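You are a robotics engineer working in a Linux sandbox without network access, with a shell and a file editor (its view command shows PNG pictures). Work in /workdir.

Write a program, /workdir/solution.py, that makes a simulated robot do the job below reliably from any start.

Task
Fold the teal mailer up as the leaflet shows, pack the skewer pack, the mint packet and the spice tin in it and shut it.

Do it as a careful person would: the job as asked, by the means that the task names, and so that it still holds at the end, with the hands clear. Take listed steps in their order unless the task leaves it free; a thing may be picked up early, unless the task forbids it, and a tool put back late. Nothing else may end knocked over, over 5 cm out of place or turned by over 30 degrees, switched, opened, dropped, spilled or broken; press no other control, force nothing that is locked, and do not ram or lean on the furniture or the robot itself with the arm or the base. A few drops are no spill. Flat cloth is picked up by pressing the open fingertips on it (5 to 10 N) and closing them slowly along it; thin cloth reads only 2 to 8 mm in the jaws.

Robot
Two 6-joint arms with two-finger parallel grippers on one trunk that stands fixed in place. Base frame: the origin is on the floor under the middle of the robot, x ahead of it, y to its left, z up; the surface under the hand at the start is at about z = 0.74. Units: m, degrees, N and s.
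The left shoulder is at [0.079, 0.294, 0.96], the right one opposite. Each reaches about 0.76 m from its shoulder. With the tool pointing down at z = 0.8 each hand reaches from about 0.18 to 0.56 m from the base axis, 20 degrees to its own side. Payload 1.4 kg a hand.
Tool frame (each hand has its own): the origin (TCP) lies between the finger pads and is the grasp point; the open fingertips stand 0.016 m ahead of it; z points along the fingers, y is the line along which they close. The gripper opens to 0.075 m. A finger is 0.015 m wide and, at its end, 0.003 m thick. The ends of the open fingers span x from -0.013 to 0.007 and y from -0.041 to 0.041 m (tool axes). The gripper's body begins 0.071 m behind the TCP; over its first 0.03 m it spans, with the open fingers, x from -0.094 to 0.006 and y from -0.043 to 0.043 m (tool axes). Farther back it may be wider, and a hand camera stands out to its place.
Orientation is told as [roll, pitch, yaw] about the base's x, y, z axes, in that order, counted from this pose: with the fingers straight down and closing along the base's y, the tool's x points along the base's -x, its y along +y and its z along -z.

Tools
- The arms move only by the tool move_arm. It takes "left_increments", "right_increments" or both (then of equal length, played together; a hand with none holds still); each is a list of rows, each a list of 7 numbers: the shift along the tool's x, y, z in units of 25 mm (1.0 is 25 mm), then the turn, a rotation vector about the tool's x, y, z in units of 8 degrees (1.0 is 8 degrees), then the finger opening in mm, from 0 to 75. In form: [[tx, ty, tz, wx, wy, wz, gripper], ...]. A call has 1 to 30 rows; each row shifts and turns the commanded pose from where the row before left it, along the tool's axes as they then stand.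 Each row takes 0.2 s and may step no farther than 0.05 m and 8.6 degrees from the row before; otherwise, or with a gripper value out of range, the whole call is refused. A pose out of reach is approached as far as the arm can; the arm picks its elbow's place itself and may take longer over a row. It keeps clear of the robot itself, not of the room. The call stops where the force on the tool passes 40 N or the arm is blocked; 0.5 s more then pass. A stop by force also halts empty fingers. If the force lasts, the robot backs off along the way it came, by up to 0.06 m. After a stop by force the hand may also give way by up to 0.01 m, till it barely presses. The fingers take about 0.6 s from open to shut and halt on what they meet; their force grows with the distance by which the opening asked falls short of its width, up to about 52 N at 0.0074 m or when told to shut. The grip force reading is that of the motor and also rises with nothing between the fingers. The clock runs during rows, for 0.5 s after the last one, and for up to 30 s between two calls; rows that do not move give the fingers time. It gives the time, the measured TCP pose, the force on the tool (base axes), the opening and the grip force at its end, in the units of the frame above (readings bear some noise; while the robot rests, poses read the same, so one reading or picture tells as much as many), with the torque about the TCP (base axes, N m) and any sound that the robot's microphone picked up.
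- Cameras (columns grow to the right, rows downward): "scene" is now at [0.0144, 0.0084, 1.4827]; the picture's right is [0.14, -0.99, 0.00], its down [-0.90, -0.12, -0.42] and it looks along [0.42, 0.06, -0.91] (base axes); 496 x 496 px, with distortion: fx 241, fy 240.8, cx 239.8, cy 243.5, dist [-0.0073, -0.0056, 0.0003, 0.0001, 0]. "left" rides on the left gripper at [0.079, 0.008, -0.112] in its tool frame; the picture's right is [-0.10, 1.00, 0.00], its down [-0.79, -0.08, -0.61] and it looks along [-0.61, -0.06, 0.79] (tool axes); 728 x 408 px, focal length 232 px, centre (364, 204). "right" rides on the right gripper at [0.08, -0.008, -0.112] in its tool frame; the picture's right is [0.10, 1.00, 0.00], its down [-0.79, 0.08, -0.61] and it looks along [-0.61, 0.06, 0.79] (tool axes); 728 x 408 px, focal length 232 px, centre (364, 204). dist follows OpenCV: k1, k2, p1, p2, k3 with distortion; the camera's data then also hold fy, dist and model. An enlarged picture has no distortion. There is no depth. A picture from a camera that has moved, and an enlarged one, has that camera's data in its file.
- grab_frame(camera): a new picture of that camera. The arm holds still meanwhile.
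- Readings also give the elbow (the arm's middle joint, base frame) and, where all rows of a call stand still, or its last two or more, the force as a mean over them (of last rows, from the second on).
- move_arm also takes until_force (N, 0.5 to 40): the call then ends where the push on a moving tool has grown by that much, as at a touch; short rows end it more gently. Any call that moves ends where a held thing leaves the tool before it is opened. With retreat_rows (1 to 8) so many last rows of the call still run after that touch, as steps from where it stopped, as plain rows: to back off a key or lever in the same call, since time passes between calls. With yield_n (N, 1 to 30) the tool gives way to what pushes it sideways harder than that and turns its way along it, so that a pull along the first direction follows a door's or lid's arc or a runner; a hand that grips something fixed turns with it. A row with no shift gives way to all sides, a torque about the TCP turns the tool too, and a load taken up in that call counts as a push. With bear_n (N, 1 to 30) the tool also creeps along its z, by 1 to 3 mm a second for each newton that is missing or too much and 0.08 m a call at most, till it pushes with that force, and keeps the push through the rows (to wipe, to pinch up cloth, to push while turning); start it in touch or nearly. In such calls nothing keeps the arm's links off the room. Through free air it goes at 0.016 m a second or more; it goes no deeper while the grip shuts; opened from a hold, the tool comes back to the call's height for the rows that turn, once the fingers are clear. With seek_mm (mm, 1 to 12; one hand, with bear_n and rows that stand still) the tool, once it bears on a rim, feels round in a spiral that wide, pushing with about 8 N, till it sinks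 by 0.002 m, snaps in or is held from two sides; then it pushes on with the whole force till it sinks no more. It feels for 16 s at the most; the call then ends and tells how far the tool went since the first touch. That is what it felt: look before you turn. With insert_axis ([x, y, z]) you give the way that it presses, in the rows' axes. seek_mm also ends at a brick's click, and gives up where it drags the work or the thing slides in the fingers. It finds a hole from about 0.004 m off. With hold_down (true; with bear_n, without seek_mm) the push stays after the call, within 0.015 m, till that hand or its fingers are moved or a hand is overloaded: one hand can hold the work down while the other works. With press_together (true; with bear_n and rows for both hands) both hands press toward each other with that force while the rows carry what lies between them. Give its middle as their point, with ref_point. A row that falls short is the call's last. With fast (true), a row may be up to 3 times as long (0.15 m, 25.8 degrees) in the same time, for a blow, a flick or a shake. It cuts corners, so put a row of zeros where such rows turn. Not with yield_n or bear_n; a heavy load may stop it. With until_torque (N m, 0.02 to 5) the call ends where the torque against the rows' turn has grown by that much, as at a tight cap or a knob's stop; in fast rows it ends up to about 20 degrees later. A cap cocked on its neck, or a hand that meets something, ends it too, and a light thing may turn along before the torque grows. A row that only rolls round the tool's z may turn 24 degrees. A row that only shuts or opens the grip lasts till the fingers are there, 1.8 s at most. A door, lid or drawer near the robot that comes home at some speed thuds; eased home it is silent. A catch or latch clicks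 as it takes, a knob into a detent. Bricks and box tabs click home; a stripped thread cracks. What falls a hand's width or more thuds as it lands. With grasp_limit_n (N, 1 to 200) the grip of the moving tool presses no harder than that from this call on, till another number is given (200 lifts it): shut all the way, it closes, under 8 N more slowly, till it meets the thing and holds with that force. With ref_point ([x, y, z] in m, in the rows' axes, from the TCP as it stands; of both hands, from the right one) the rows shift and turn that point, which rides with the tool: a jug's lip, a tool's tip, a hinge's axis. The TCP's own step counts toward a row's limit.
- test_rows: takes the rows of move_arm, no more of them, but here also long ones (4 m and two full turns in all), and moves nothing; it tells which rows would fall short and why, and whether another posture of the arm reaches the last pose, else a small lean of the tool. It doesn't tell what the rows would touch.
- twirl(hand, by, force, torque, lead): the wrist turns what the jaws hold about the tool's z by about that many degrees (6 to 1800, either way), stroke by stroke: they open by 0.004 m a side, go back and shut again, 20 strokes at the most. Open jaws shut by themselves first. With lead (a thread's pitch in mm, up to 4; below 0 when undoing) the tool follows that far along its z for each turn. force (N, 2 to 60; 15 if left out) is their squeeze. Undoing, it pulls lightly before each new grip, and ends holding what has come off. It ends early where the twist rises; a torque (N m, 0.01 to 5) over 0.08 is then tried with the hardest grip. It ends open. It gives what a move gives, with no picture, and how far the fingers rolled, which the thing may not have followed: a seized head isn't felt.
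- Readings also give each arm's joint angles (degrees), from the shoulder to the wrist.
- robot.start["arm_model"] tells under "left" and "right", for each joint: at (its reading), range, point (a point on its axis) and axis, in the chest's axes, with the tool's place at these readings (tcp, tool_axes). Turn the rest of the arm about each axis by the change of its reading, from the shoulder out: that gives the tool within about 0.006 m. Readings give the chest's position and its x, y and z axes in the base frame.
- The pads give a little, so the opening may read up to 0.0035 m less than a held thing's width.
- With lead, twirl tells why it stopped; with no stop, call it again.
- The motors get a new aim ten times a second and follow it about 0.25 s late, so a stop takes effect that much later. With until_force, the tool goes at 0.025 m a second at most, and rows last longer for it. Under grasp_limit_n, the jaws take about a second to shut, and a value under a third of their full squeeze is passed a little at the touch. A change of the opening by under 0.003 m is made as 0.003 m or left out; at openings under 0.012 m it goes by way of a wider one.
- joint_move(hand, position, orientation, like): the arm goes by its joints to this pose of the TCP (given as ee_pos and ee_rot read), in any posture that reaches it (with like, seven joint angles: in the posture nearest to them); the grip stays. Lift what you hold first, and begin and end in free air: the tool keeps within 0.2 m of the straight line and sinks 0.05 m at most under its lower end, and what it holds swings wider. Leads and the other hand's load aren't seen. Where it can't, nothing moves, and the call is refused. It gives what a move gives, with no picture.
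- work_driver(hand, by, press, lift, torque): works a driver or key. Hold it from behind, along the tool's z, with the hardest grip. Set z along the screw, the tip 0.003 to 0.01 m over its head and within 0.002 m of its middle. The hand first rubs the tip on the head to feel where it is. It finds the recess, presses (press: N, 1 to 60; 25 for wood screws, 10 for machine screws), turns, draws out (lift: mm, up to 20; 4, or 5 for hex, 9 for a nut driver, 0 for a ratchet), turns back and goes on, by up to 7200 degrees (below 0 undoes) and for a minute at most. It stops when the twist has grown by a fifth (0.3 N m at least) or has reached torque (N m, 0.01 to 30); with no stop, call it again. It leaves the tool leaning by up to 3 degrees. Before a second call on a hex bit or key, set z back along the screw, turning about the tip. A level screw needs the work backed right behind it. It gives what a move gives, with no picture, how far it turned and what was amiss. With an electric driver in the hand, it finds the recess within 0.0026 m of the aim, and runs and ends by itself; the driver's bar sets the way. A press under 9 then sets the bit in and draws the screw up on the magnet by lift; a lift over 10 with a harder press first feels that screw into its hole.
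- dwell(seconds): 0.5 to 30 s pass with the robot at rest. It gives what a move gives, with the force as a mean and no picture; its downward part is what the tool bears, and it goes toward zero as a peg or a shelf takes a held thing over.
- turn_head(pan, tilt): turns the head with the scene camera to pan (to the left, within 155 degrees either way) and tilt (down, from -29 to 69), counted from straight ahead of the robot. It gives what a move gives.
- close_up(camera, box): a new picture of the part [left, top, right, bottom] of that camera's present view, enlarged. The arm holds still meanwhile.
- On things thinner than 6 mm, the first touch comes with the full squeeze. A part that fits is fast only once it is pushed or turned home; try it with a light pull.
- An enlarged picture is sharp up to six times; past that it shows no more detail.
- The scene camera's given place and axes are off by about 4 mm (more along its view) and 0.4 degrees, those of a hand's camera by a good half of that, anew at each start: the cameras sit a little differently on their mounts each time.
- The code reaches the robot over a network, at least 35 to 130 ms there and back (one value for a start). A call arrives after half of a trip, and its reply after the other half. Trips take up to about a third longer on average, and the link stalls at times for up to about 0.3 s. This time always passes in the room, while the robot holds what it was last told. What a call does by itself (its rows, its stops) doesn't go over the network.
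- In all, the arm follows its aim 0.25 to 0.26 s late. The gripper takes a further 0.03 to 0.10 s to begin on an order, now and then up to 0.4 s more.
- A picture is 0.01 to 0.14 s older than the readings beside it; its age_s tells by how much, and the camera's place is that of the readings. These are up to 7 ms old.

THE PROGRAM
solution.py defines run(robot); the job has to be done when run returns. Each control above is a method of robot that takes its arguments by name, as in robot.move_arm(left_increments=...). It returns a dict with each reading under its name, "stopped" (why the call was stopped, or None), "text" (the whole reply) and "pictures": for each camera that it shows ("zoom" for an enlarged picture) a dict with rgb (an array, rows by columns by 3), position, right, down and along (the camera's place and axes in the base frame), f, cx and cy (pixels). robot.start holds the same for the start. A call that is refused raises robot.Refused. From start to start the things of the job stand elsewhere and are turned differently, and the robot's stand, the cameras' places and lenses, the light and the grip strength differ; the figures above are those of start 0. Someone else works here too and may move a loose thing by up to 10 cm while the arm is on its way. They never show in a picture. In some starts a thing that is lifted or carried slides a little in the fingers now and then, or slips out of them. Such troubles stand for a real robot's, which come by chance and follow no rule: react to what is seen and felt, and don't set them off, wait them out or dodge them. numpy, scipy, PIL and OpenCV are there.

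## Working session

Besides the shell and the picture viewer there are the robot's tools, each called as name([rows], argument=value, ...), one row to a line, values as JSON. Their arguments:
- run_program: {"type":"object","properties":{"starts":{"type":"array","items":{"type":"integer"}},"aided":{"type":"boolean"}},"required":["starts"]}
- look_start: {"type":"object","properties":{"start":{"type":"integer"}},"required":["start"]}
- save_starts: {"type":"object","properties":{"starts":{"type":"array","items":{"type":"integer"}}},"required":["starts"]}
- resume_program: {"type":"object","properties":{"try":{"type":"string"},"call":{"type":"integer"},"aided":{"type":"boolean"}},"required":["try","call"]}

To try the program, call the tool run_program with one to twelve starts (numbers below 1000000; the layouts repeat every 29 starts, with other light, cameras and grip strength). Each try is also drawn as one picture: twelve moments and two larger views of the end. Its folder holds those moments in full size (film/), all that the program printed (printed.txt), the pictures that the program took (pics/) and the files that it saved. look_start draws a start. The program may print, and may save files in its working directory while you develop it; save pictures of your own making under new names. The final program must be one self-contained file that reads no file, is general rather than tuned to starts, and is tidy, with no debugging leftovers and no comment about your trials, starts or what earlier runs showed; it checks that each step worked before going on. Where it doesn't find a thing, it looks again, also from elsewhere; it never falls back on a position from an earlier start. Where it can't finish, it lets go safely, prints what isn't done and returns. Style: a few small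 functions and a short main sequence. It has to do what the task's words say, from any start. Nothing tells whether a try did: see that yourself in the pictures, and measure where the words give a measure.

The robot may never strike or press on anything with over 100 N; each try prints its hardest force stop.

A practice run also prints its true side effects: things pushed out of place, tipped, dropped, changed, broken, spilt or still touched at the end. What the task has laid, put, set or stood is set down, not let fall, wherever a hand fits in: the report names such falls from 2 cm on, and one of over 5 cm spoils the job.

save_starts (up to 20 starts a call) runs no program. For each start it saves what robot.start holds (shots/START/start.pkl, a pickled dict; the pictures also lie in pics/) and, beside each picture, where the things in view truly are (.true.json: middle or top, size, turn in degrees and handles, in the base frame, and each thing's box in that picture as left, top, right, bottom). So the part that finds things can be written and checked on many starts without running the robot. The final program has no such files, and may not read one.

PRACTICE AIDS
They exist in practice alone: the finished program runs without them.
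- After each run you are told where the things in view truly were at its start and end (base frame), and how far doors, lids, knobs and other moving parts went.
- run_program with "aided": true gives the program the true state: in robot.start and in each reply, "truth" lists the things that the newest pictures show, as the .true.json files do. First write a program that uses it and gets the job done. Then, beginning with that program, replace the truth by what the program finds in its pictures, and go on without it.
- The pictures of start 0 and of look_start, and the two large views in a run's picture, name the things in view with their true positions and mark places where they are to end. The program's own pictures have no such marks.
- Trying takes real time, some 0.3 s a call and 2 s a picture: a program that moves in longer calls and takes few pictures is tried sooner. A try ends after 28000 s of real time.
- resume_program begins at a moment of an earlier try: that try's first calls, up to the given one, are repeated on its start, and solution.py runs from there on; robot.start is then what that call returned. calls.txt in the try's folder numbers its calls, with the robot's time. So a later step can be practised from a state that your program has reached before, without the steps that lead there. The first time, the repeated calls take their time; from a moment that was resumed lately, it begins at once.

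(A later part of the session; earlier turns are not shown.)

run_program(starts=[0], aided=true)

```text
start 0: the program ran to its end; ended at 6 s after 9 calls; force stops 0; side effects: none; picture: runs/003_start0/film.png
truly, at the start (base frame, m): teal mailer middle [0.424, 0.016, 0.741], turned -90.0 degrees; skewer pack middle [0.3, -0.295, 0.748], turned -112.0 degrees; teal mailer inside top [0.428, 0.016, 0.743], turned -90.0 degrees; mint packet middle [0.284, 0.262, 0.748], turned -157.0 degrees; spice tin middle [0.228, 0.411, 0.748], turned -64.0 degrees; teal mailer left front ear middle [0.329, 0.144, 0.741], turned to -0.0 degrees (shut 90.0, open 0.0); teal mailer front wall middle [0.327, 0.017, 0.741], turned to 0.0 degrees (shut 90.0, open 0.0); teal mailer right front ear middle [0.327, -0.111, 0.741], turned to -0.0 degrees (shut 90.0, open 0.0); teal mailer left wall top middle [0.425, 0.194, 0.741], turned to 0.0 degrees (shut 90.0, open 0.0); teal mailer left inner wall middle [0.425, 0.232, 0.741], turned to 0.0 degrees (shut 90.0, open 0.0); teal mailer left outer wall middle [0.425, 0.155, 0.741], turned to 0.0 degrees (shut 90.0, open 0.0); teal mailer right outer wall middle [0.423, -0.123, 0.741], turned to 0.0 degrees (shut 90.0, open 0.0); teal mailer right wall top middle [0.423, -0.162, 0.741], turned to 0.0 degrees (shut 90.0, open 0.0); teal mailer left back ear middle [0.52, 0.143, 0.741], turned to 0.0 degrees (shut 90.0, open 0.0); teal mailer right inner wall middle [0.422, -0.2, 0.741], turned to 0.0 degrees (shut 90.0, open 0.0); teal mailer right back ear middle [0.519, -0.112, 0.741], turned to 0.0 degrees (shut 90.0, open 0.0)
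truly, at the end (base frame, m): teal mailer middle [0.424, 0.016, 0.741], turned -90.0 degrees; skewer pack middle [0.3, -0.295, 0.748], turned -112.0 degrees; teal mailer inside top [0.428, 0.016, 0.743], turned -90.0 degrees; mint packet middle [0.284, 0.262, 0.748], turned -157.0 degrees; spice tin middle [0.228, 0.411, 0.748], turned -64.0 degrees; linen caddy middle [0.405, 0.785, 0.76], turned -90.0 degrees
truly, parts that move: teal mailer left front ear turns from 90 (shut) to 0 (open) degrees: -0 at the start, -0 to -0 on the way, -0 at the end; teal mailer front wall turns from 90 (shut) to 0 (open) degrees: 0 at the start, 0 to 0 on the way, 0 at the end; teal mailer right front ear turns from 90 (shut) to 0 (open) degrees: -0 at the start, -0 to -0 on the way, -0 at the end; teal mailer left wall top turns from 90 (shut) to 0 (open) degrees: 0 at the start, 0 to 0 on the way, 0 at the end; teal mailer left inner wall turns from 90 (shut) to 0 (open) degrees: 0 at the start, 0 to 0 on the way, 0 at the end; teal mailer left outer wall turns from 90 (shut) to 0 (open) degrees: 0 at the start, 0 to 0 on the way, 0 at the end; teal mailer right outer wall turns from 90 (shut) to 0 (open) degrees: 0 at the start, 0 to 0 on the way, 0 at the end; teal mailer right wall top turns from 90 (shut) to 0 (open) degrees: 0 at the start, 0 to 0 on the way, 0 at the end
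t_wrist_force: [0.4, 0.3, -4.5]
left_wrist_torque: [0.14, 0.02, 0.13]
left_width: 0.075
left_gripper_force: 0.2
left_joint angles: [-53.8, 9.7, 0.0, 92.0, 79.9, 90.5, -53.0]
left_elbow: [0.0979, 0.3521, 1.22]
right_ee_pos: [0.0997, -0.606, 0.9971]
right_ee_rot: [-0.7, 0.9, -2.3]
right_wrist_force: [2.6, -6.3, 1.0]
right_wrist_torque: [-0.15, 0.04, -0.11]
right_width: 0.075
right_gripper_force: 0.0
right_joint angles: [-74.2, 10.0, 0.0, 90.0, 79.6, 91.1, -71.9]
right_elbow: [0.0781, -0.363, 1.2199]
chest position: [0.0002, 0.0002, 0.9601]
chest axes: [[1.0, -0.0002, 0.0], [0.0002, 1.0, 0.0], [0.0, 0.0, 1.0]]
head pan, tilt: [7.9, 65.2]
dict_keys(['stopped', 'text', 'taken', 'truth', 'pictures'])
{'name': 'teal mailer', 'centre': [0.424, 0.016, 0.741], 'size': [0.206, 0.123, 0.003], 'yaw': -90.0, 'tilt': 0, 'foot_top_z': [0.74, 0.743]}
{'name': 'skewer pack', 'centre': [0.3, -0.295, 0.748], 'size': [0.158, 0.036, 0.016], 'yaw': -112.0, 'tilt': 0, 'foot_top_z': [0.74, 0.756]}
{'name': 'teal mailer inside', 'top': [0.428, 0.016, 0.743], 'size': [0.162, 0.096], 'yaw': -90.0}
{'name': 'mint packet', 'centre': [0.284, 0.262, 0.748], 'size': [0.095, 0.052, 0.016], 'yaw': -157.0, 'tilt': 0, 'foot_top_z': [0.74, 0.756]}
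{'name': 'spice tin', 'centre': [0.228, 0.411, 0.748], 'size': [0.085, 0.055, 0.017], 'yaw': -64.0, 'tilt': 0, 'foot_top_z': [0.74, 0.757]}
{'name': 'linen caddy', 'centre': [0.405, 0.785, 0.76], 'size': [0.27, 0.444, 0.04], 'yaw': -90.0, 'tilt': 0, 'foot_top_z': [0.74, 0.78]}
{'position': array([0.0144, 0.0084, 1.4827]), 'right': array([ 0.137 , -0.9906,  0.    ]), 'down': array([-0.8994, -0.1244, -0.4191]), 'along': array([ 0.4152,  0.0574, -0.9079]), 'f': 700.9, 'cx': 203.5, 'cy': 345.9, 'age_s': 0.026, 'rgb': (496, 496, 3)}
time_s: 5.7
left_ee_pos: [0.1981, 0.5506, 0.9903]
left_ee_rot: [-0.9, 1.3, 0.8]
left_wrist_force: [0.5, -0.7, -3.9]
left_wrist_torque: [0.1, 0.02, 0.08]
left_width: 0.075
left_gripper_force: 0.0
left_joint angles: [-53.8, 9.7, 0.0, 91.9, 79.9, 90.5, -53.0]
left_elbow: [0.0979, 0.3521, 1.22]
right_ee_pos: [0.0997, -0.6061, 0.9969]
right_ee_rot: [-0.4, 0.7, -0.8]
right_wrist_force: [1.9, -7.2, 2.0]
right_wrist_torque: [-0.13, 0.09, -0.15]
right_width: 0.075
right_gripper_force: 0.1
right_joint angles: [-74.3, 10.0, 0.0, 90.0, 79.9, 90.8, -73.5]
right_elbow: [0.0781, -0.363, 1.2199]
chest position: [0.0002, 0.0002, 0.9601]
chest axes: [[1.0, 0.0, 0.0], [0.0, 1.0, 0.0], [0.0, 0.0, 1.0]]
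head pan, tilt: [-25.0, 35.1] dict_keys([])
```

```bash
cd /workdir; ls -R runs/003_start0; cat runs/003_start0/calls.txt; head -c 1500 runs/003_start0/printed.txt; cd runs/003_start0/pics; python3 -c "
from PIL import Image
import glob
fs=sorted(glob.glob('*zoom*.png'))
print(fs)
W=Image.new('RGB',(992*2,992*2))
for i,f in enumerate(fs):
    W.paste(Image.open(f).resize((992,992),Image.LANCZOS),(992*(i%2),992*(i//2)))
W.save('/tmp/m.png')
"
```

```text
runs/003_start0:
calls.txt
film
film.png
pics
printed.txt
solution.py

runs/003_start0/film:
00_0s.png
01_0s.png
02_4s.png
03_4s.png
04_4s.png
05_4s.png
06_6s.png
07_6s.png
08_6s.png
09_6s.png
10_6s.png
11_6s.png

runs/003_start0/pics:
000_left.json
000_left.png
000_right.json
000_right.png
000_scene.json
000_scene.png
003_scene.json
003_scene.png
004_zoom.json
004_zoom.png
005_zoom.json
005_zoom.png
006_zoom.json
006_zoom.png
007_zoom.json
007_zoom.png
009_scene.json
009_scene.png
1 1.6 s joint_move
2 3.7 s joint_move
3 3.8 s grab_frame
4 3.9 s close_up
5 4.1 s close_up
6 4.2 s close_up
7 4.3 s close_up
8 5.7 s turn_head
9 5.8 s grab_frame
['Refused', 'start']
[{'name': 'teal mailer', 'centre': [0.424, 0.016, 0.741], 'size': [0.206, 0.123, 0.003], 'yaw': -90.0, 'tilt': 0, 'foot_top_z': [0.74, 0.743]}, {'name': 'skewer pack', 'centre': [0.3, -0.295, 0.748], 'size': [0.158, 0.036, 0.016], 'yaw': -112.0, 'tilt': 0, 'foot_top_z': [0.74, 0.756]}, {'name': 'teal mailer inside', 'top': [0.428, 0.016, 0.743], 'size': [0.162, 0.096], 'yaw': -90.0}, {'name': 'mint packet', 'centre': [0.284, 0.262, 0.748], 'size': [0.095, 0.052, 0.016], 'yaw': -157.0, 'tilt': 0, 'foot_top_z': [0.74, 0.756]}, {'name': 'spice tin', 'centre': [0.228, 0.411, 0.748], 'size': [0.085, 0.055, 0.017], 'yaw': -64.0, 'tilt': 0, 'foot_top_z': [0.74, 0.757]},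 {'name': 'teal mailer left front ear', 'centre': [0.329, 0.144, 0.741], 'handles': [[0.333, 0.166, 0.741]], 'moves': 'turns', 'axis': [1.0, -0.01, 0.0], 'pivot': [0.327, 0.117, 0.741], 'now': -0.0, 'shut_open': [90.0, 0.0]}, {'name': 'teal mailer front wall', 'centre': [0.327, 0.017, 0.741], 'moves': 'turns', 'axis': [0.01, 1.0, 0.0], 'pivot': [0.362, 0.016, 0.741], 'now': 0.0, 'shut_open': [90.0, 0.0]}, {'name': 'teal mailer right front ear', 'centre': [0.327, -0.111, 0.741], 'handles': [[0.331, -0.133, 0.741]], 'moves': 'turns', 'axis': [-1.0, 0.01, 0.0], 'pivot': [0.325, -0.083, 0.741], 'now': -0.0, 'shut_open': [90.0, 0.0]}, {'name': 'teal mailer left wall top', 'centre': [0.425, 0.194, 0.741], 'moves': 'turns', 'axis': [1.0, -0.01, 0.0], 'pivot': [0.425, 0.19, 0.741], 'now': 0.0, 'shut_open'['004_zoom.png', '005_zoom.png', '006_zoom.png', '007_zoom.png']
```

View /tmp/m.png

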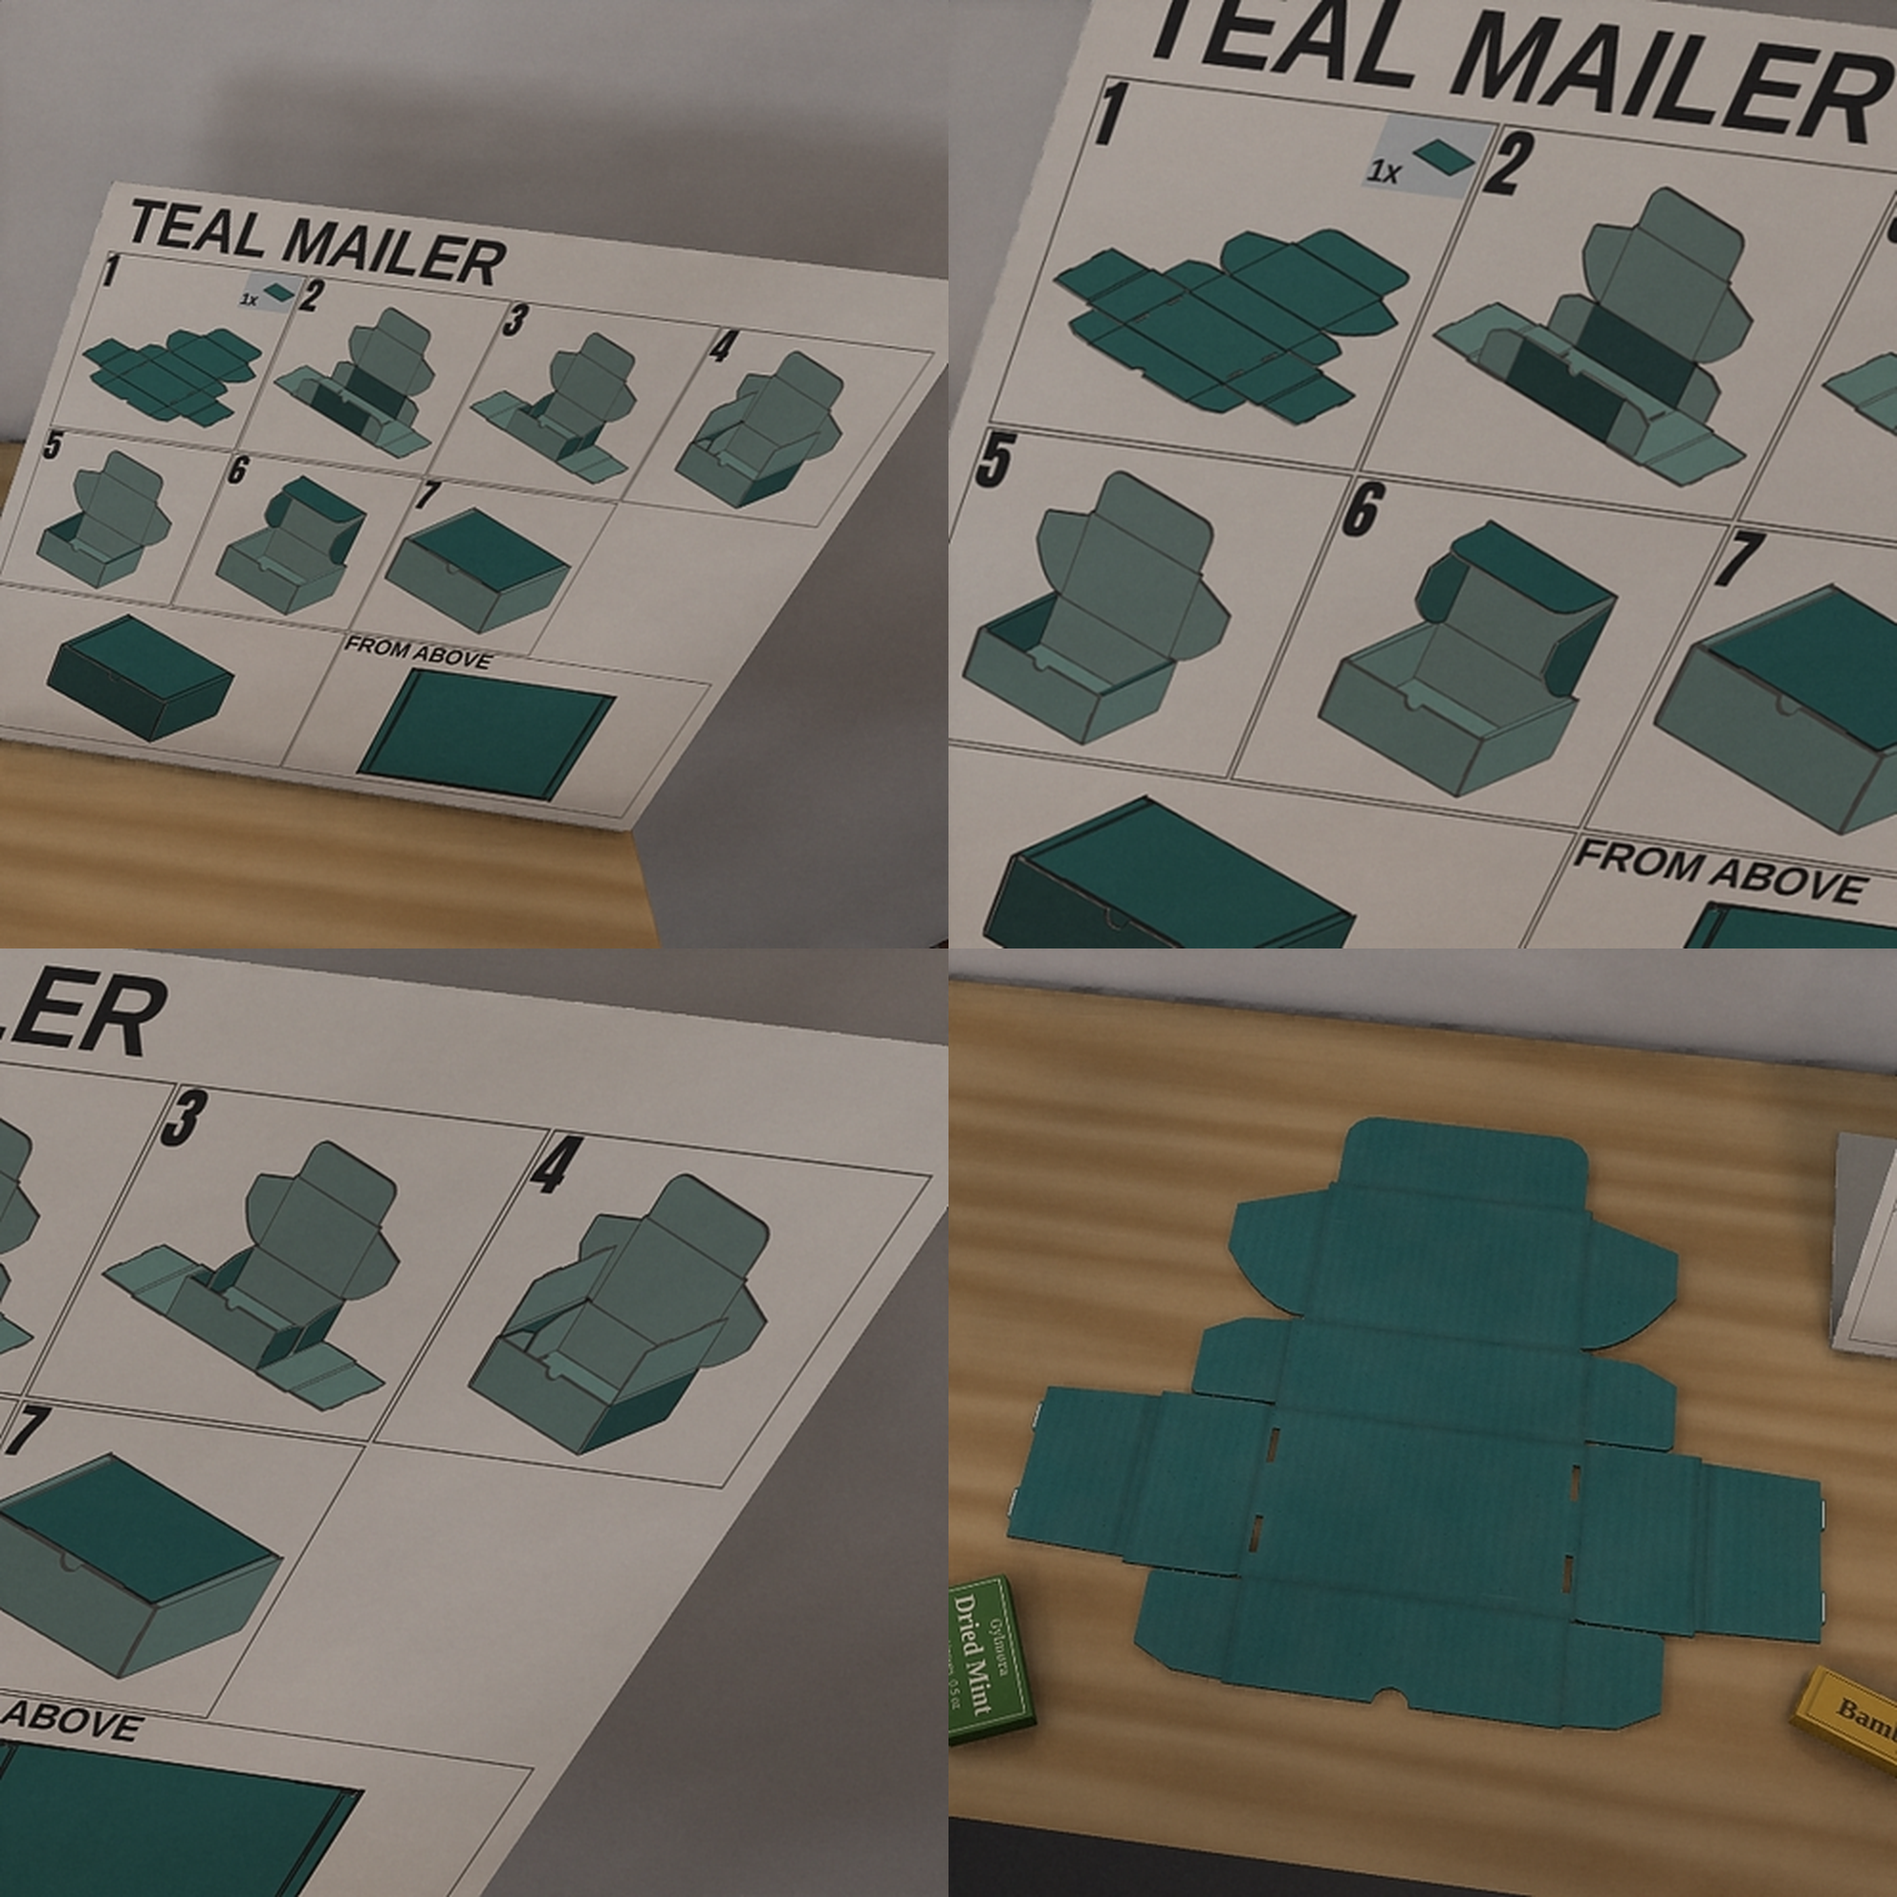

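```bash
cd /workdir; cat > solution.py <<'E'
import numpy as np, pickle, time
from PIL import Image
from scipy.spatial.transform import Rotation as Rot
def show(r,h):
    print(r['time_s'],r[h+'_ee_pos'],r[h+'_ee_rot'],r[h+'_wrist_force'],r[h+'_width'],r['stopped'],list(r['pictures'].keys()),time.time()%1000)
def proj(p,X):
    d=np.array(X)-p['position']; z=d@p['along']
    return p['cx']+p['f']*(d@p['right'])/z, p['cy']+p['f']*(d@p['down'])/z
def zoom(robot,X,half):
    p=robot.start['pictures']['scene']
    u,v=proj(p,X)
    return robot.close_up(camera='scene',box=[int(u-half),int(v-half),int(u+half),int(v+half)])
def run(robot):
    r=robot.joint_move(hand='left',position=[0.2,0.55,1.0],orientation=[0,0,0]); show(r,'left')
    for i in range(3):
        r=robot.move_arm(left_increments=[[0,0,0,0,0,0,75]]*2); show(r,'left')
    print(r['text'])
    print(r.keys())
    for i in range(4):
        r=robot.move_arm(left_increments=[[0,0,0.08,0,0,0,75]]); show(r,'left')
    for i in range(4):
        r=robot.move_arm(left_increments=[[0,0,-0.08,0,0,0,75]]); show(r,'left')
    for o,w in (([90,0,0],75),([90,0,0],0)):
        r=robot.joint_move(hand='right',position=[0.35,0.0,1.0],orientation=o); show(r,'right')
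        r=robot.move_arm(right_increments=[[0,0,0,0,0,0,w]]); show(r,'right')
        zoom(robot,[0.37,-0.06,1.0],55)
    for o,w in (([0,-90,90],0),([0,-90,90],75)):
        r=robot.joint_move(hand='right',position=[0.35,0.0,1.0],orientation=o); show(r,'right')
        r=robot.move_arm(right_increments=[[0,0,0,0,0,0,w]]); show(r,'right')
        zoom(robot,[0.35,-0.06,1.0],55)
E
```

```text
(no output)
```

run_program(starts=[0])

```text
start 0: the program ran to its end; ended at 20 s after 24 calls; force stops 0; side effects: none; picture: runs/004_start0/film.png
truly, at the start (base frame, m): teal mailer middle [0.424, 0.016, 0.741], turned -90.0 degrees; skewer pack middle [0.3, -0.295, 0.748], turned -112.0 degrees; teal mailer inside top [0.428, 0.016, 0.743], turned -90.0 degrees; mint packet middle [0.284, 0.262, 0.748], turned -157.0 degrees; spice tin middle [0.228, 0.411, 0.748], turned -64.0 degrees; teal mailer left front ear middle [0.329, 0.144, 0.741], turned to -0.0 degrees (shut 90.0, open 0.0); teal mailer front wall middle [0.327, 0.017, 0.741], turned to 0.0 degrees (shut 90.0, open 0.0); teal mailer right front ear middle [0.327, -0.111, 0.741], turned to -0.0 degrees (shut 90.0, open 0.0); teal mailer left wall top middle [0.425, 0.194, 0.741], turned to 0.0 degrees (shut 90.0, open 0.0); teal mailer left inner wall middle [0.425, 0.232, 0.741], turned to 0.0 degrees (shut 90.0, open 0.0); teal mailer left outer wall middle [0.425, 0.155, 0.741], turned to 0.0 degrees (shut 90.0, open 0.0); teal mailer right outer wall middle [0.423, -0.123, 0.741], turned to 0.0 degrees (shut 90.0, open 0.0); teal mailer right wall top middle [0.423, -0.162, 0.741], turned to 0.0 degrees (shut 90.0, open 0.0); teal mailer left back ear middle [0.52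, 0.143, 0.741], turned to 0.0 degrees (shut 90.0, open 0.0); teal mailer right inner wall middle [0.422, -0.2, 0.741], turned to 0.0 degrees (shut 90.0, open 0.0); teal mailer right back ear middle [0.519, -0.112, 0.741], turned to 0.0 degrees (shut 90.0, open 0.0)
truly, at the end (base frame, m): teal mailer middle [0.424, 0.016, 0.741], turned -90.0 degrees; skewer pack middle [0.3, -0.295, 0.748], turned -112.0 degrees; teal mailer inside top [0.428, 0.016, 0.743], turned -90.0 degrees; mint packet middle [0.284, 0.262, 0.748], turned -157.0 degrees; spice tin middle [0.228, 0.411, 0.748], turned -64.0 degrees; teal mailer front wall middle [0.327, 0.017, 0.741], turned to 0.0 degrees (shut 90.0, open 0.0); teal mailer right front ear middle [0.327, -0.111, 0.741], turned to -0.0 degrees (shut 90.0, open 0.0); teal mailer right outer wall middle [0.423, -0.123, 0.741], turned to 0.0 degrees (shut 90.0, open 0.0); teal mailer left front ear middle [0.329, 0.144, 0.741], turned to -0.0 degrees (shut 90.0, open 0.0); teal mailer left outer wall middle [0.425, 0.155, 0.741], turned to 0.0 degrees (shut 90.0, open 0.0); teal mailer back wall middle [0.521, 0.015, 0.741], turned to -0.0 degrees (shut 90.0, open 0.0); teal mailer right wall top middle [0.423, -0.162, 0.741], turned to 0.0 degrees (shut 90.0, open 0.0); teal mailer right back ear middle [0.519, -0.112, 0.741], turned to 0.0 degrees (shut 90.0, open 0.0); teal mailer left wall top middle [0.425, 0.194, 0.741], turned to 0.0 degrees (shut 90.0, open 0.0); teal mailer right inner wall middle [0.422, -0.2, 0.741], turned to 0.0 degrees (shut 90.0, open 0.0); teal mailer left back ear middle [0.52, 0.143, 0.741], turned to 0.0 degrees (shut 90.0, open 0.0)
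truly, parts that move: teal mailer left front ear turns from 90 (shut) to 0 (open) degrees: -0 at the start, -0 to -0 on the way, -0 at the end; teal mailer front wall turns from 90 (shut) to 0 (open) degrees: 0 at the start, 0 to 0 on the way, 0 at the end; teal mailer right front ear turns from 90 (shut) to 0 (open) degrees: -0 at the start, -0 to -0 on the way, -0 at the end; teal mailer left wall top turns from 90 (shut) to 0 (open) degrees: 0 at the start, 0 to 0 on the way, 0 at the end; teal mailer left inner wall turns from 90 (shut) to 0 (open) degrees: 0 at the start, 0 to 0 on the way, 0 at the end; teal mailer left outer wall turns from 90 (shut) to 0 (open) degrees: 0 at the start, 0 to 0 on the way, 0 at the end; teal mailer right outer wall turns from 90 (shut) to 0 (open) degrees: 0 at the start, 0 to 0 on the way, 0 at the end; teal mailer right wall top turns from 90 (shut) to 0 (open) degrees: 0 at the start, 0 to 0 on the way, 0 at the end
right_wrist_force: [0.1, 0.4, -0.2]
right_mean force: [-0.47, -0.34, -0.32]
right_wrist_torque: [-0.02, 0.03, 0.01]
right_width: 0.075
right_gripper_force: 0.0
right_joint angles: [45.3, 18.7, 0.0, 89.3, 71.5, 90.5, 44.2]
right_elbow: [0.1338, -0.225, 1.2099]
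left joints allow a turn about the tool's z of: [60.0, -180.0]
chest position: [0.0002, 0.0002, 0.9601]
chest axes: [[1.0, 0.0, 0.0], [0.0, 1.0, 0.0], [0.0, 0.0, 1.0]]
head pan, tilt: [7.9, 65.2]
dict_keys(['stopped', 'text', 'time_s', 'left_ee_pos', 'left_ee_rot', 'left_wrist_force', 'left_mean force', 'left_wrist_torque', 'left_width', 'left_gripper_force', 'left_joint angles', 'left_elbow', 'right_ee_pos', 'right_ee_rot', 'right_wrist_force', 'right_mean force', 'right_wrist_torque', 'right_width', 'right_gripper_force', 'right_joint angles', 'right_elbow', "left joints allow a turn about the tool's z of", 'chest position', 'chest axes', 'head pan, tilt', 'pictures'])
5.5 [0.1987, 0.5513, 0.9906] [-0.9, 1.2, 0.9] [0.8, 2.1, -2.7] 0.075 None [] 165.79384350776672
6.3 [0.1989, 0.5513, 0.9906] [-0.9, 1.2, 0.8] [1.9, 3.9, 1.7] 0.075 None [] 166.78078269958496
7.1 [0.1986, 0.5515, 0.9906] [-0.9, 1.1, 0.8] [3.1, 5.2, -0.2] 0.075 None [] 167.2502920627594
7.9 [0.1984, 0.5514, 0.9901] [-0.9, 1.2, 0.8] [5.5, 6.9, 3.3] 0.075 None [] 167.66299319267273
8.7 [0.1984, 0.5511, 0.9899] [-1.0, 1.2, 0.8] [3.1, 4.0, 0.7] 0.075 None [] 168.07870817184448
9.5 [0.1985, 0.551, 0.99] [-1.0, 1.2, 0.8] [2.8, 2.7, -1.1] 0.075 None [] 168.54187679290771
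10.2 [0.1985, 0.5509, 0.9901] [-1.0, 1.2, 0.8] [0.8, 1.4, -2.4] 0.075 None [] 168.97179698944092
11.0 [0.1982, 0.5505, 0.9904] [-1.1, 1.3, 0.7] [-0.1, -0.7, -3.7] 0.075 None [] 169.4271457195282
12.7 [0.3591, 0.0033, 1.0008] [89.0, 0.4, -2.8] [0.1, 0.8, 4.0] 0.075 None [] 170.6282458305359
13.4 [0.3538, 0.002, 1.0073] [90.3, -1.3, -1.1] [1.4, 1.5, 4.1] 0.075 None [] 171.05346202850342
14.3 [0.3537, 0.0019, 1.0072] [90.3, -1.3, -1.0] [1.5, 0.9, 4.6] 0.075 None [] 172.126944065094
15.5 [0.3527, 0.0016, 1.0066] [90.3, -1.2, -0.7] [-0.5, 0.5, 4.6] 0.0 None [] 172.68015122413635
16.9 [0.3501, -0.0003, 1.0029] [101.2, -86.6, -10.6] [5.4, 1.4, -1.4] 0.0 None [] 173.98144006729126
17.7 [0.3531, -0.0002, 1.0015] [-155.9, -89.5, -113.6] [5.3, 1.4, -1.9] 0.0 None [] 174.5946397781372
18.5 [0.353, -0.0002, 1.0014] [-154.7, -89.5, -114.8] [5.5, 1.0, -1.3] 0.0 None [] 175.58572697639465
20.1 [0.3535, -0.001, 1.0013] [-163.4, -89.5, -106.2] [1.1, -0.2, 0.4] 0.0744 None [] 176.34945225715637
```

```bash
cd /workdir; head -20 runs/004_start0/printed.txt; cat > /workdir/mont.py <<'E'
import sys,glob
from PIL import Image, ImageDraw
def mont(fs,cols,size,out='/tmp/m.png'):
    ims=[Image.open(f).convert('RGB') for f in fs]
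    ims=[i.resize((size,int(size*i.height/i.width)),Image.LANCZOS) for i in ims]
    h=max(i.height for i in ims)
    W=Image.new('RGB',(size*cols,h*((len(ims)+cols-1)//cols)))
    for k,(i,f) in enumerate(zip(ims,fs)):
        ImageDraw.Draw(i).text((3,3),f.split('/')[-1],fill=(255,255,0))
        W.paste(i,(size*(k%cols),h*(k//cols)))
    W.save(out)
if __name__=='__main__':
    mont(sys.argv[3:],int(sys.argv[1]),int(sys.argv[2]))
E
python3 mont.py 2 600 runs/004_start0/pics/*zoom.png
```

```text
1.6 [0.1991, 0.5506, 0.9901] [-0.7, 1.1, 2.9] [-0.8, -1.0, -4.4] 0.075 None [] 163.72841000556946
2.5 [0.1985, 0.551, 0.9903] [-1.0, 1.3, 0.9] [0.8, 1.1, -4.0] 0.075 None [] 164.2319676876068
3.7 [0.1985, 0.551, 0.9905] [-1.0, 1.2, 0.9] [0.9, 0.1, -3.5] 0.075 None [] 164.91577529907227
4.7 [0.1986, 0.5511, 0.9906] [-1.0, 1.2, 0.9] [0.6, 0.8, -2.6] 0.075 None [] 165.37681913375854
time_s: 4.7
left_ee_pos: [0.1986, 0.5511, 0.9906]
left_ee_rot: [-1.0, 1.2, 0.9]
left_wrist_force: [0.6, 0.8, -2.6]
left_mean force: [0.39, 0.76, -3.49]
left_wrist_torque: [0.15, 0.01, 0.11]
left_width: 0.075
left_gripper_force: 0.1
left_joint angles: [-53.9, 9.9, 0.0, 91.7, 80.0, 90.4, -53.0]
left_elbow: [0.0979, 0.3528, 1.22]
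right_ee_pos: [0.2686, -0.0474, 0.9502]
right_ee_rot: [-0.1, -0.6, 1.2]
right_wrist_force: [0.1, 0.4, -0.2]
right_mean force: [-0.47, -0.34, -0.32]
right_wrist_torque: [-0.02, 0.03, 0.01]
right_width: 0.075
```

View /tmp/m.png

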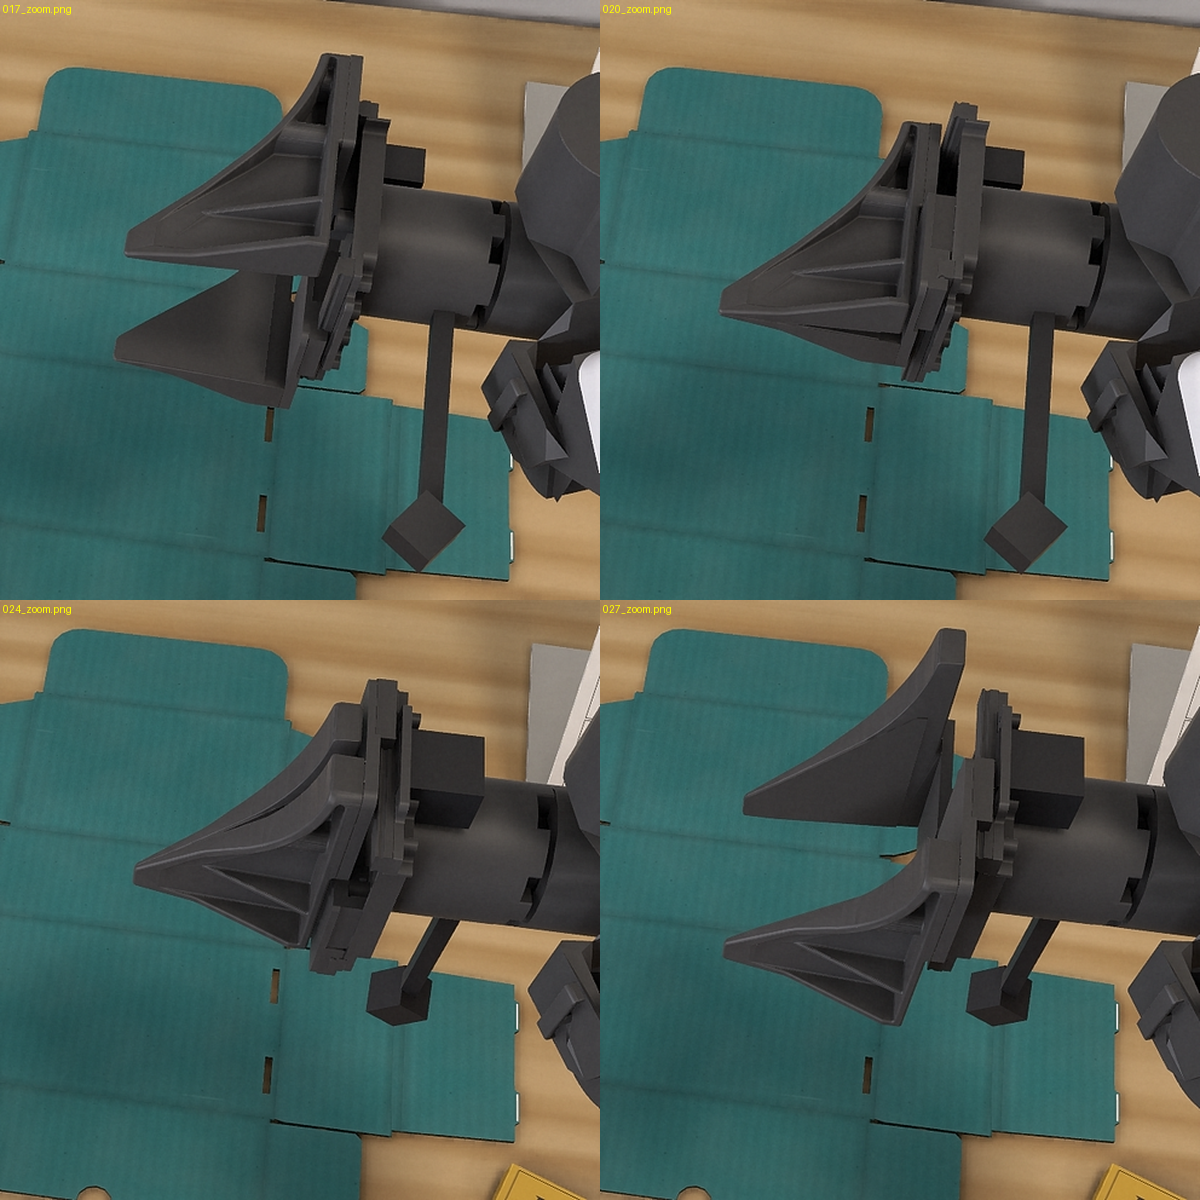

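```bash
cd /workdir; cat > /tmp/a.py <<'E'
import json,cv2,numpy as np
p=json.load(open('runs/003_start0/pics/007_zoom.json')); im=cv2.imread('runs/003_start0/pics/007_zoom.png')
s=0.0004
us=np.arange(0.36,-0.16,-s); vs=np.arange(0.28,-0.28,-s)
V,U=np.meshgrid(vs,us)
a=np.radians(-0.4)
X=np.stack([0.424+U*np.cos(a)-V*np.sin(a),0.016+U*np.sin(a)+V*np.cos(a),0.743+0*U],-1)-p['position']
z=X@p['along']
mx=(p['cx']+p['f']*(X@p['right'])/z).astype('f4'); my=(p['cy']+p['f']*(X@p['down'])/z).astype('f4')
o=cv2.remap(im,mx,my,cv2.INTER_CUBIC)
o=cv2.convertScaleAbs(o,alpha=1.6)
for k in range(-14,36,2):
    y=int((0.36-k/100)/s); cv2.line(o,(0,y),(25,y),(255,255,255),1); cv2.putText(o,str(k*10),(26,y+4),0,0.4,(255,255,255))
for k in range(-26,28,2):
    x=int((0.28-k/100)/s); cv2.line(o,(x,0),(x,25),(255,255,255),1); cv2.putText(o,str(k*10),(x-12,38),0,0.4,(255,255,255))
cv2.imwrite('/tmp/m.png',o)
m=((o[...,1].astype(int)-o[...,2])>15).astype('u1')
m=cv2.morphologyEx(m,cv2.MORPH_OPEN,np.ones((3,3)))
cs,_=cv2.findContours(m,cv2.RETR_CCOMP,cv2.CHAIN_APPROX_NONE)
c=max(cs,key=cv2.contourArea)
ap=cv2.approxPolyDP(c,3,True)[:,0]
print([(round((0.36-y*s)*1000),round((0.28-x*s)*1000)) for x,y in ap])
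for c in cs:
    if 100<cv2.contourArea(c)<3000:
        x,y,w,h=cv2.boundingRect(c); print((0.36-y*s,0.36-(y+h)*s,0.28-x*s,0.28-(x+w)*s))
import glob
seen=set()
for st in range(29):
    for cam in ['scene','left','right']:
        T=json.load(open(f'shots/{st}/pics/000_{cam}.true.json'))['things']
        m=[t for t in T if t['name']=='teal mailer']
        if not m: continue
        m=m[0]; a=np.radians(m['yaw']+90); R=np.array([[np.cos(a),np.sin(a)],[-np.sin(a),np.cos(a)]])
        for t in T:
            if 'moves' in t and t['name'] not in seen:
                seen.add(t['name']); f=lambda q:np.round(R@(np.array(q[:2])-m['centre'][:2])*1000)
                print(st,t['name'],f(t['centre']),f(t['pivot']),[f(h) for h in t.get('handles',[])],t['shut_open'])
E
python3 /tmp/a.py
```

```text
[(61, 251), (29, 253), (23, 251), (-13, 251), (-16, 253), (-36, 253), (-49, 250), (-50, 245), (-54, 177), (-58, 172), (-58, 155), (-59, 154), (-65, 158), (-108, 157), (-123, 132), (-125, 106), (-128, 94), (-128, 14), (-118, 6), (-117, 2), (-119, -7), (-127, -12), (-128, -99), (-125, -104), (-123, -132), (-109, -158), (-65, -158), (-58, -155), (-58, -174), (-53, -180), (-51, -246), (-49, -251), (-38, -253), (22, -251), (27, -253), (47, -253), (61, -251), (64, -177), (69, -173), (70, -155), (77, -158), (121, -158), (135, -132), (137, -104), (141, -96), (147, -111), (154, -122), (166, -136), (182, -148), (194, -155), (229, -155), (233, -152), (254, -94), (259, -93), (262, -88), (310, -87), (318, -82), (325, -72), (326, 68), (321, 79), (312, 86), (301, 88), (262, 88), (259, 92), (254, 94), (233, 151), (230, 154), (194, 154), (186, 150), (164, 133), (149, 114), (143, 96), (141, 95), (137, 102), (135, 133), (121, 158), (76, 158), (72, 155), (70, 156), (69, 173), (64, 178), (63, 237)]
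(-0.13440000000000002, -0.1512, 0.2504, 0.23760000000000003)
(-0.014000000000000012, -0.04040000000000005, -0.09439999999999998, -0.10039999999999999)
(-0.014000000000000012, -0.040000000000000036, 0.1, 0.09400000000000003)
(0.05119999999999997, 0.025199999999999945, 0.09960000000000002, 0.09400000000000003)
(0.05159999999999998, 0.02479999999999999, -0.0948, -0.10039999999999999)
0 teal mailer left front ear [-95. 128.] [-97. 101.] [array([-91., 150.])] [90.0, 0.0]
0 teal mailer front wall [-97.   1.] [-62.   0.] [] [90.0, 0.0]
0 teal mailer right front ear [ -97. -127.] [-99. -99.] [array([ -93., -149.])] [90.0, 0.0]
0 teal mailer left wall top [  1. 178.] [  1. 174.] [] [90.0, 0.0]
0 teal mailer left inner wall [  1. 216.] [  1. 181.] [array([  1., 243.])] [90.0, 0.0]
0 teal mailer left outer wall [  1. 139.] [  0. 103.] [] [90.0, 0.0]
0 teal mailer right outer wall [  -1. -139.] [  -1. -103.] [] [90.0, 0.0]
0 teal mailer right wall top [  -1. -178.] [  -1. -174.] [] [90.0, 0.0]
0 teal mailer left back ear [ 96. 127.] [98. 99.] [array([ 92., 149.])] [90.0, 0.0]
0 teal mailer right inner wall [  -2. -216.] [  -1. -181.] [array([  -2., -243.])] [90.0, 0.0]
0 teal mailer right back ear [  95. -128.] [  97. -100.] [array([  91., -150.])] [90.0, 0.0]
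1 teal mailer left lid wing [193. 118.] [191.  91.] [array([206., 145.])] [90.0, 0.0]
1 teal mailer back wall [97. -0.] [61. -1.] [] [90.0, 0.0]
3 teal mailer right lid wing [ 193. -118.] [191. -91.] [array([ 205., -145.])] [90.0, 0.0]
3 teal mailer lid [191.   1.] [131.   0.] [] [90.0, 0.0]
8 teal mailer tuck flap [285.  -2.] [252.  -2.] [array([308.,  -3.])] [90.0, 0.0]
```

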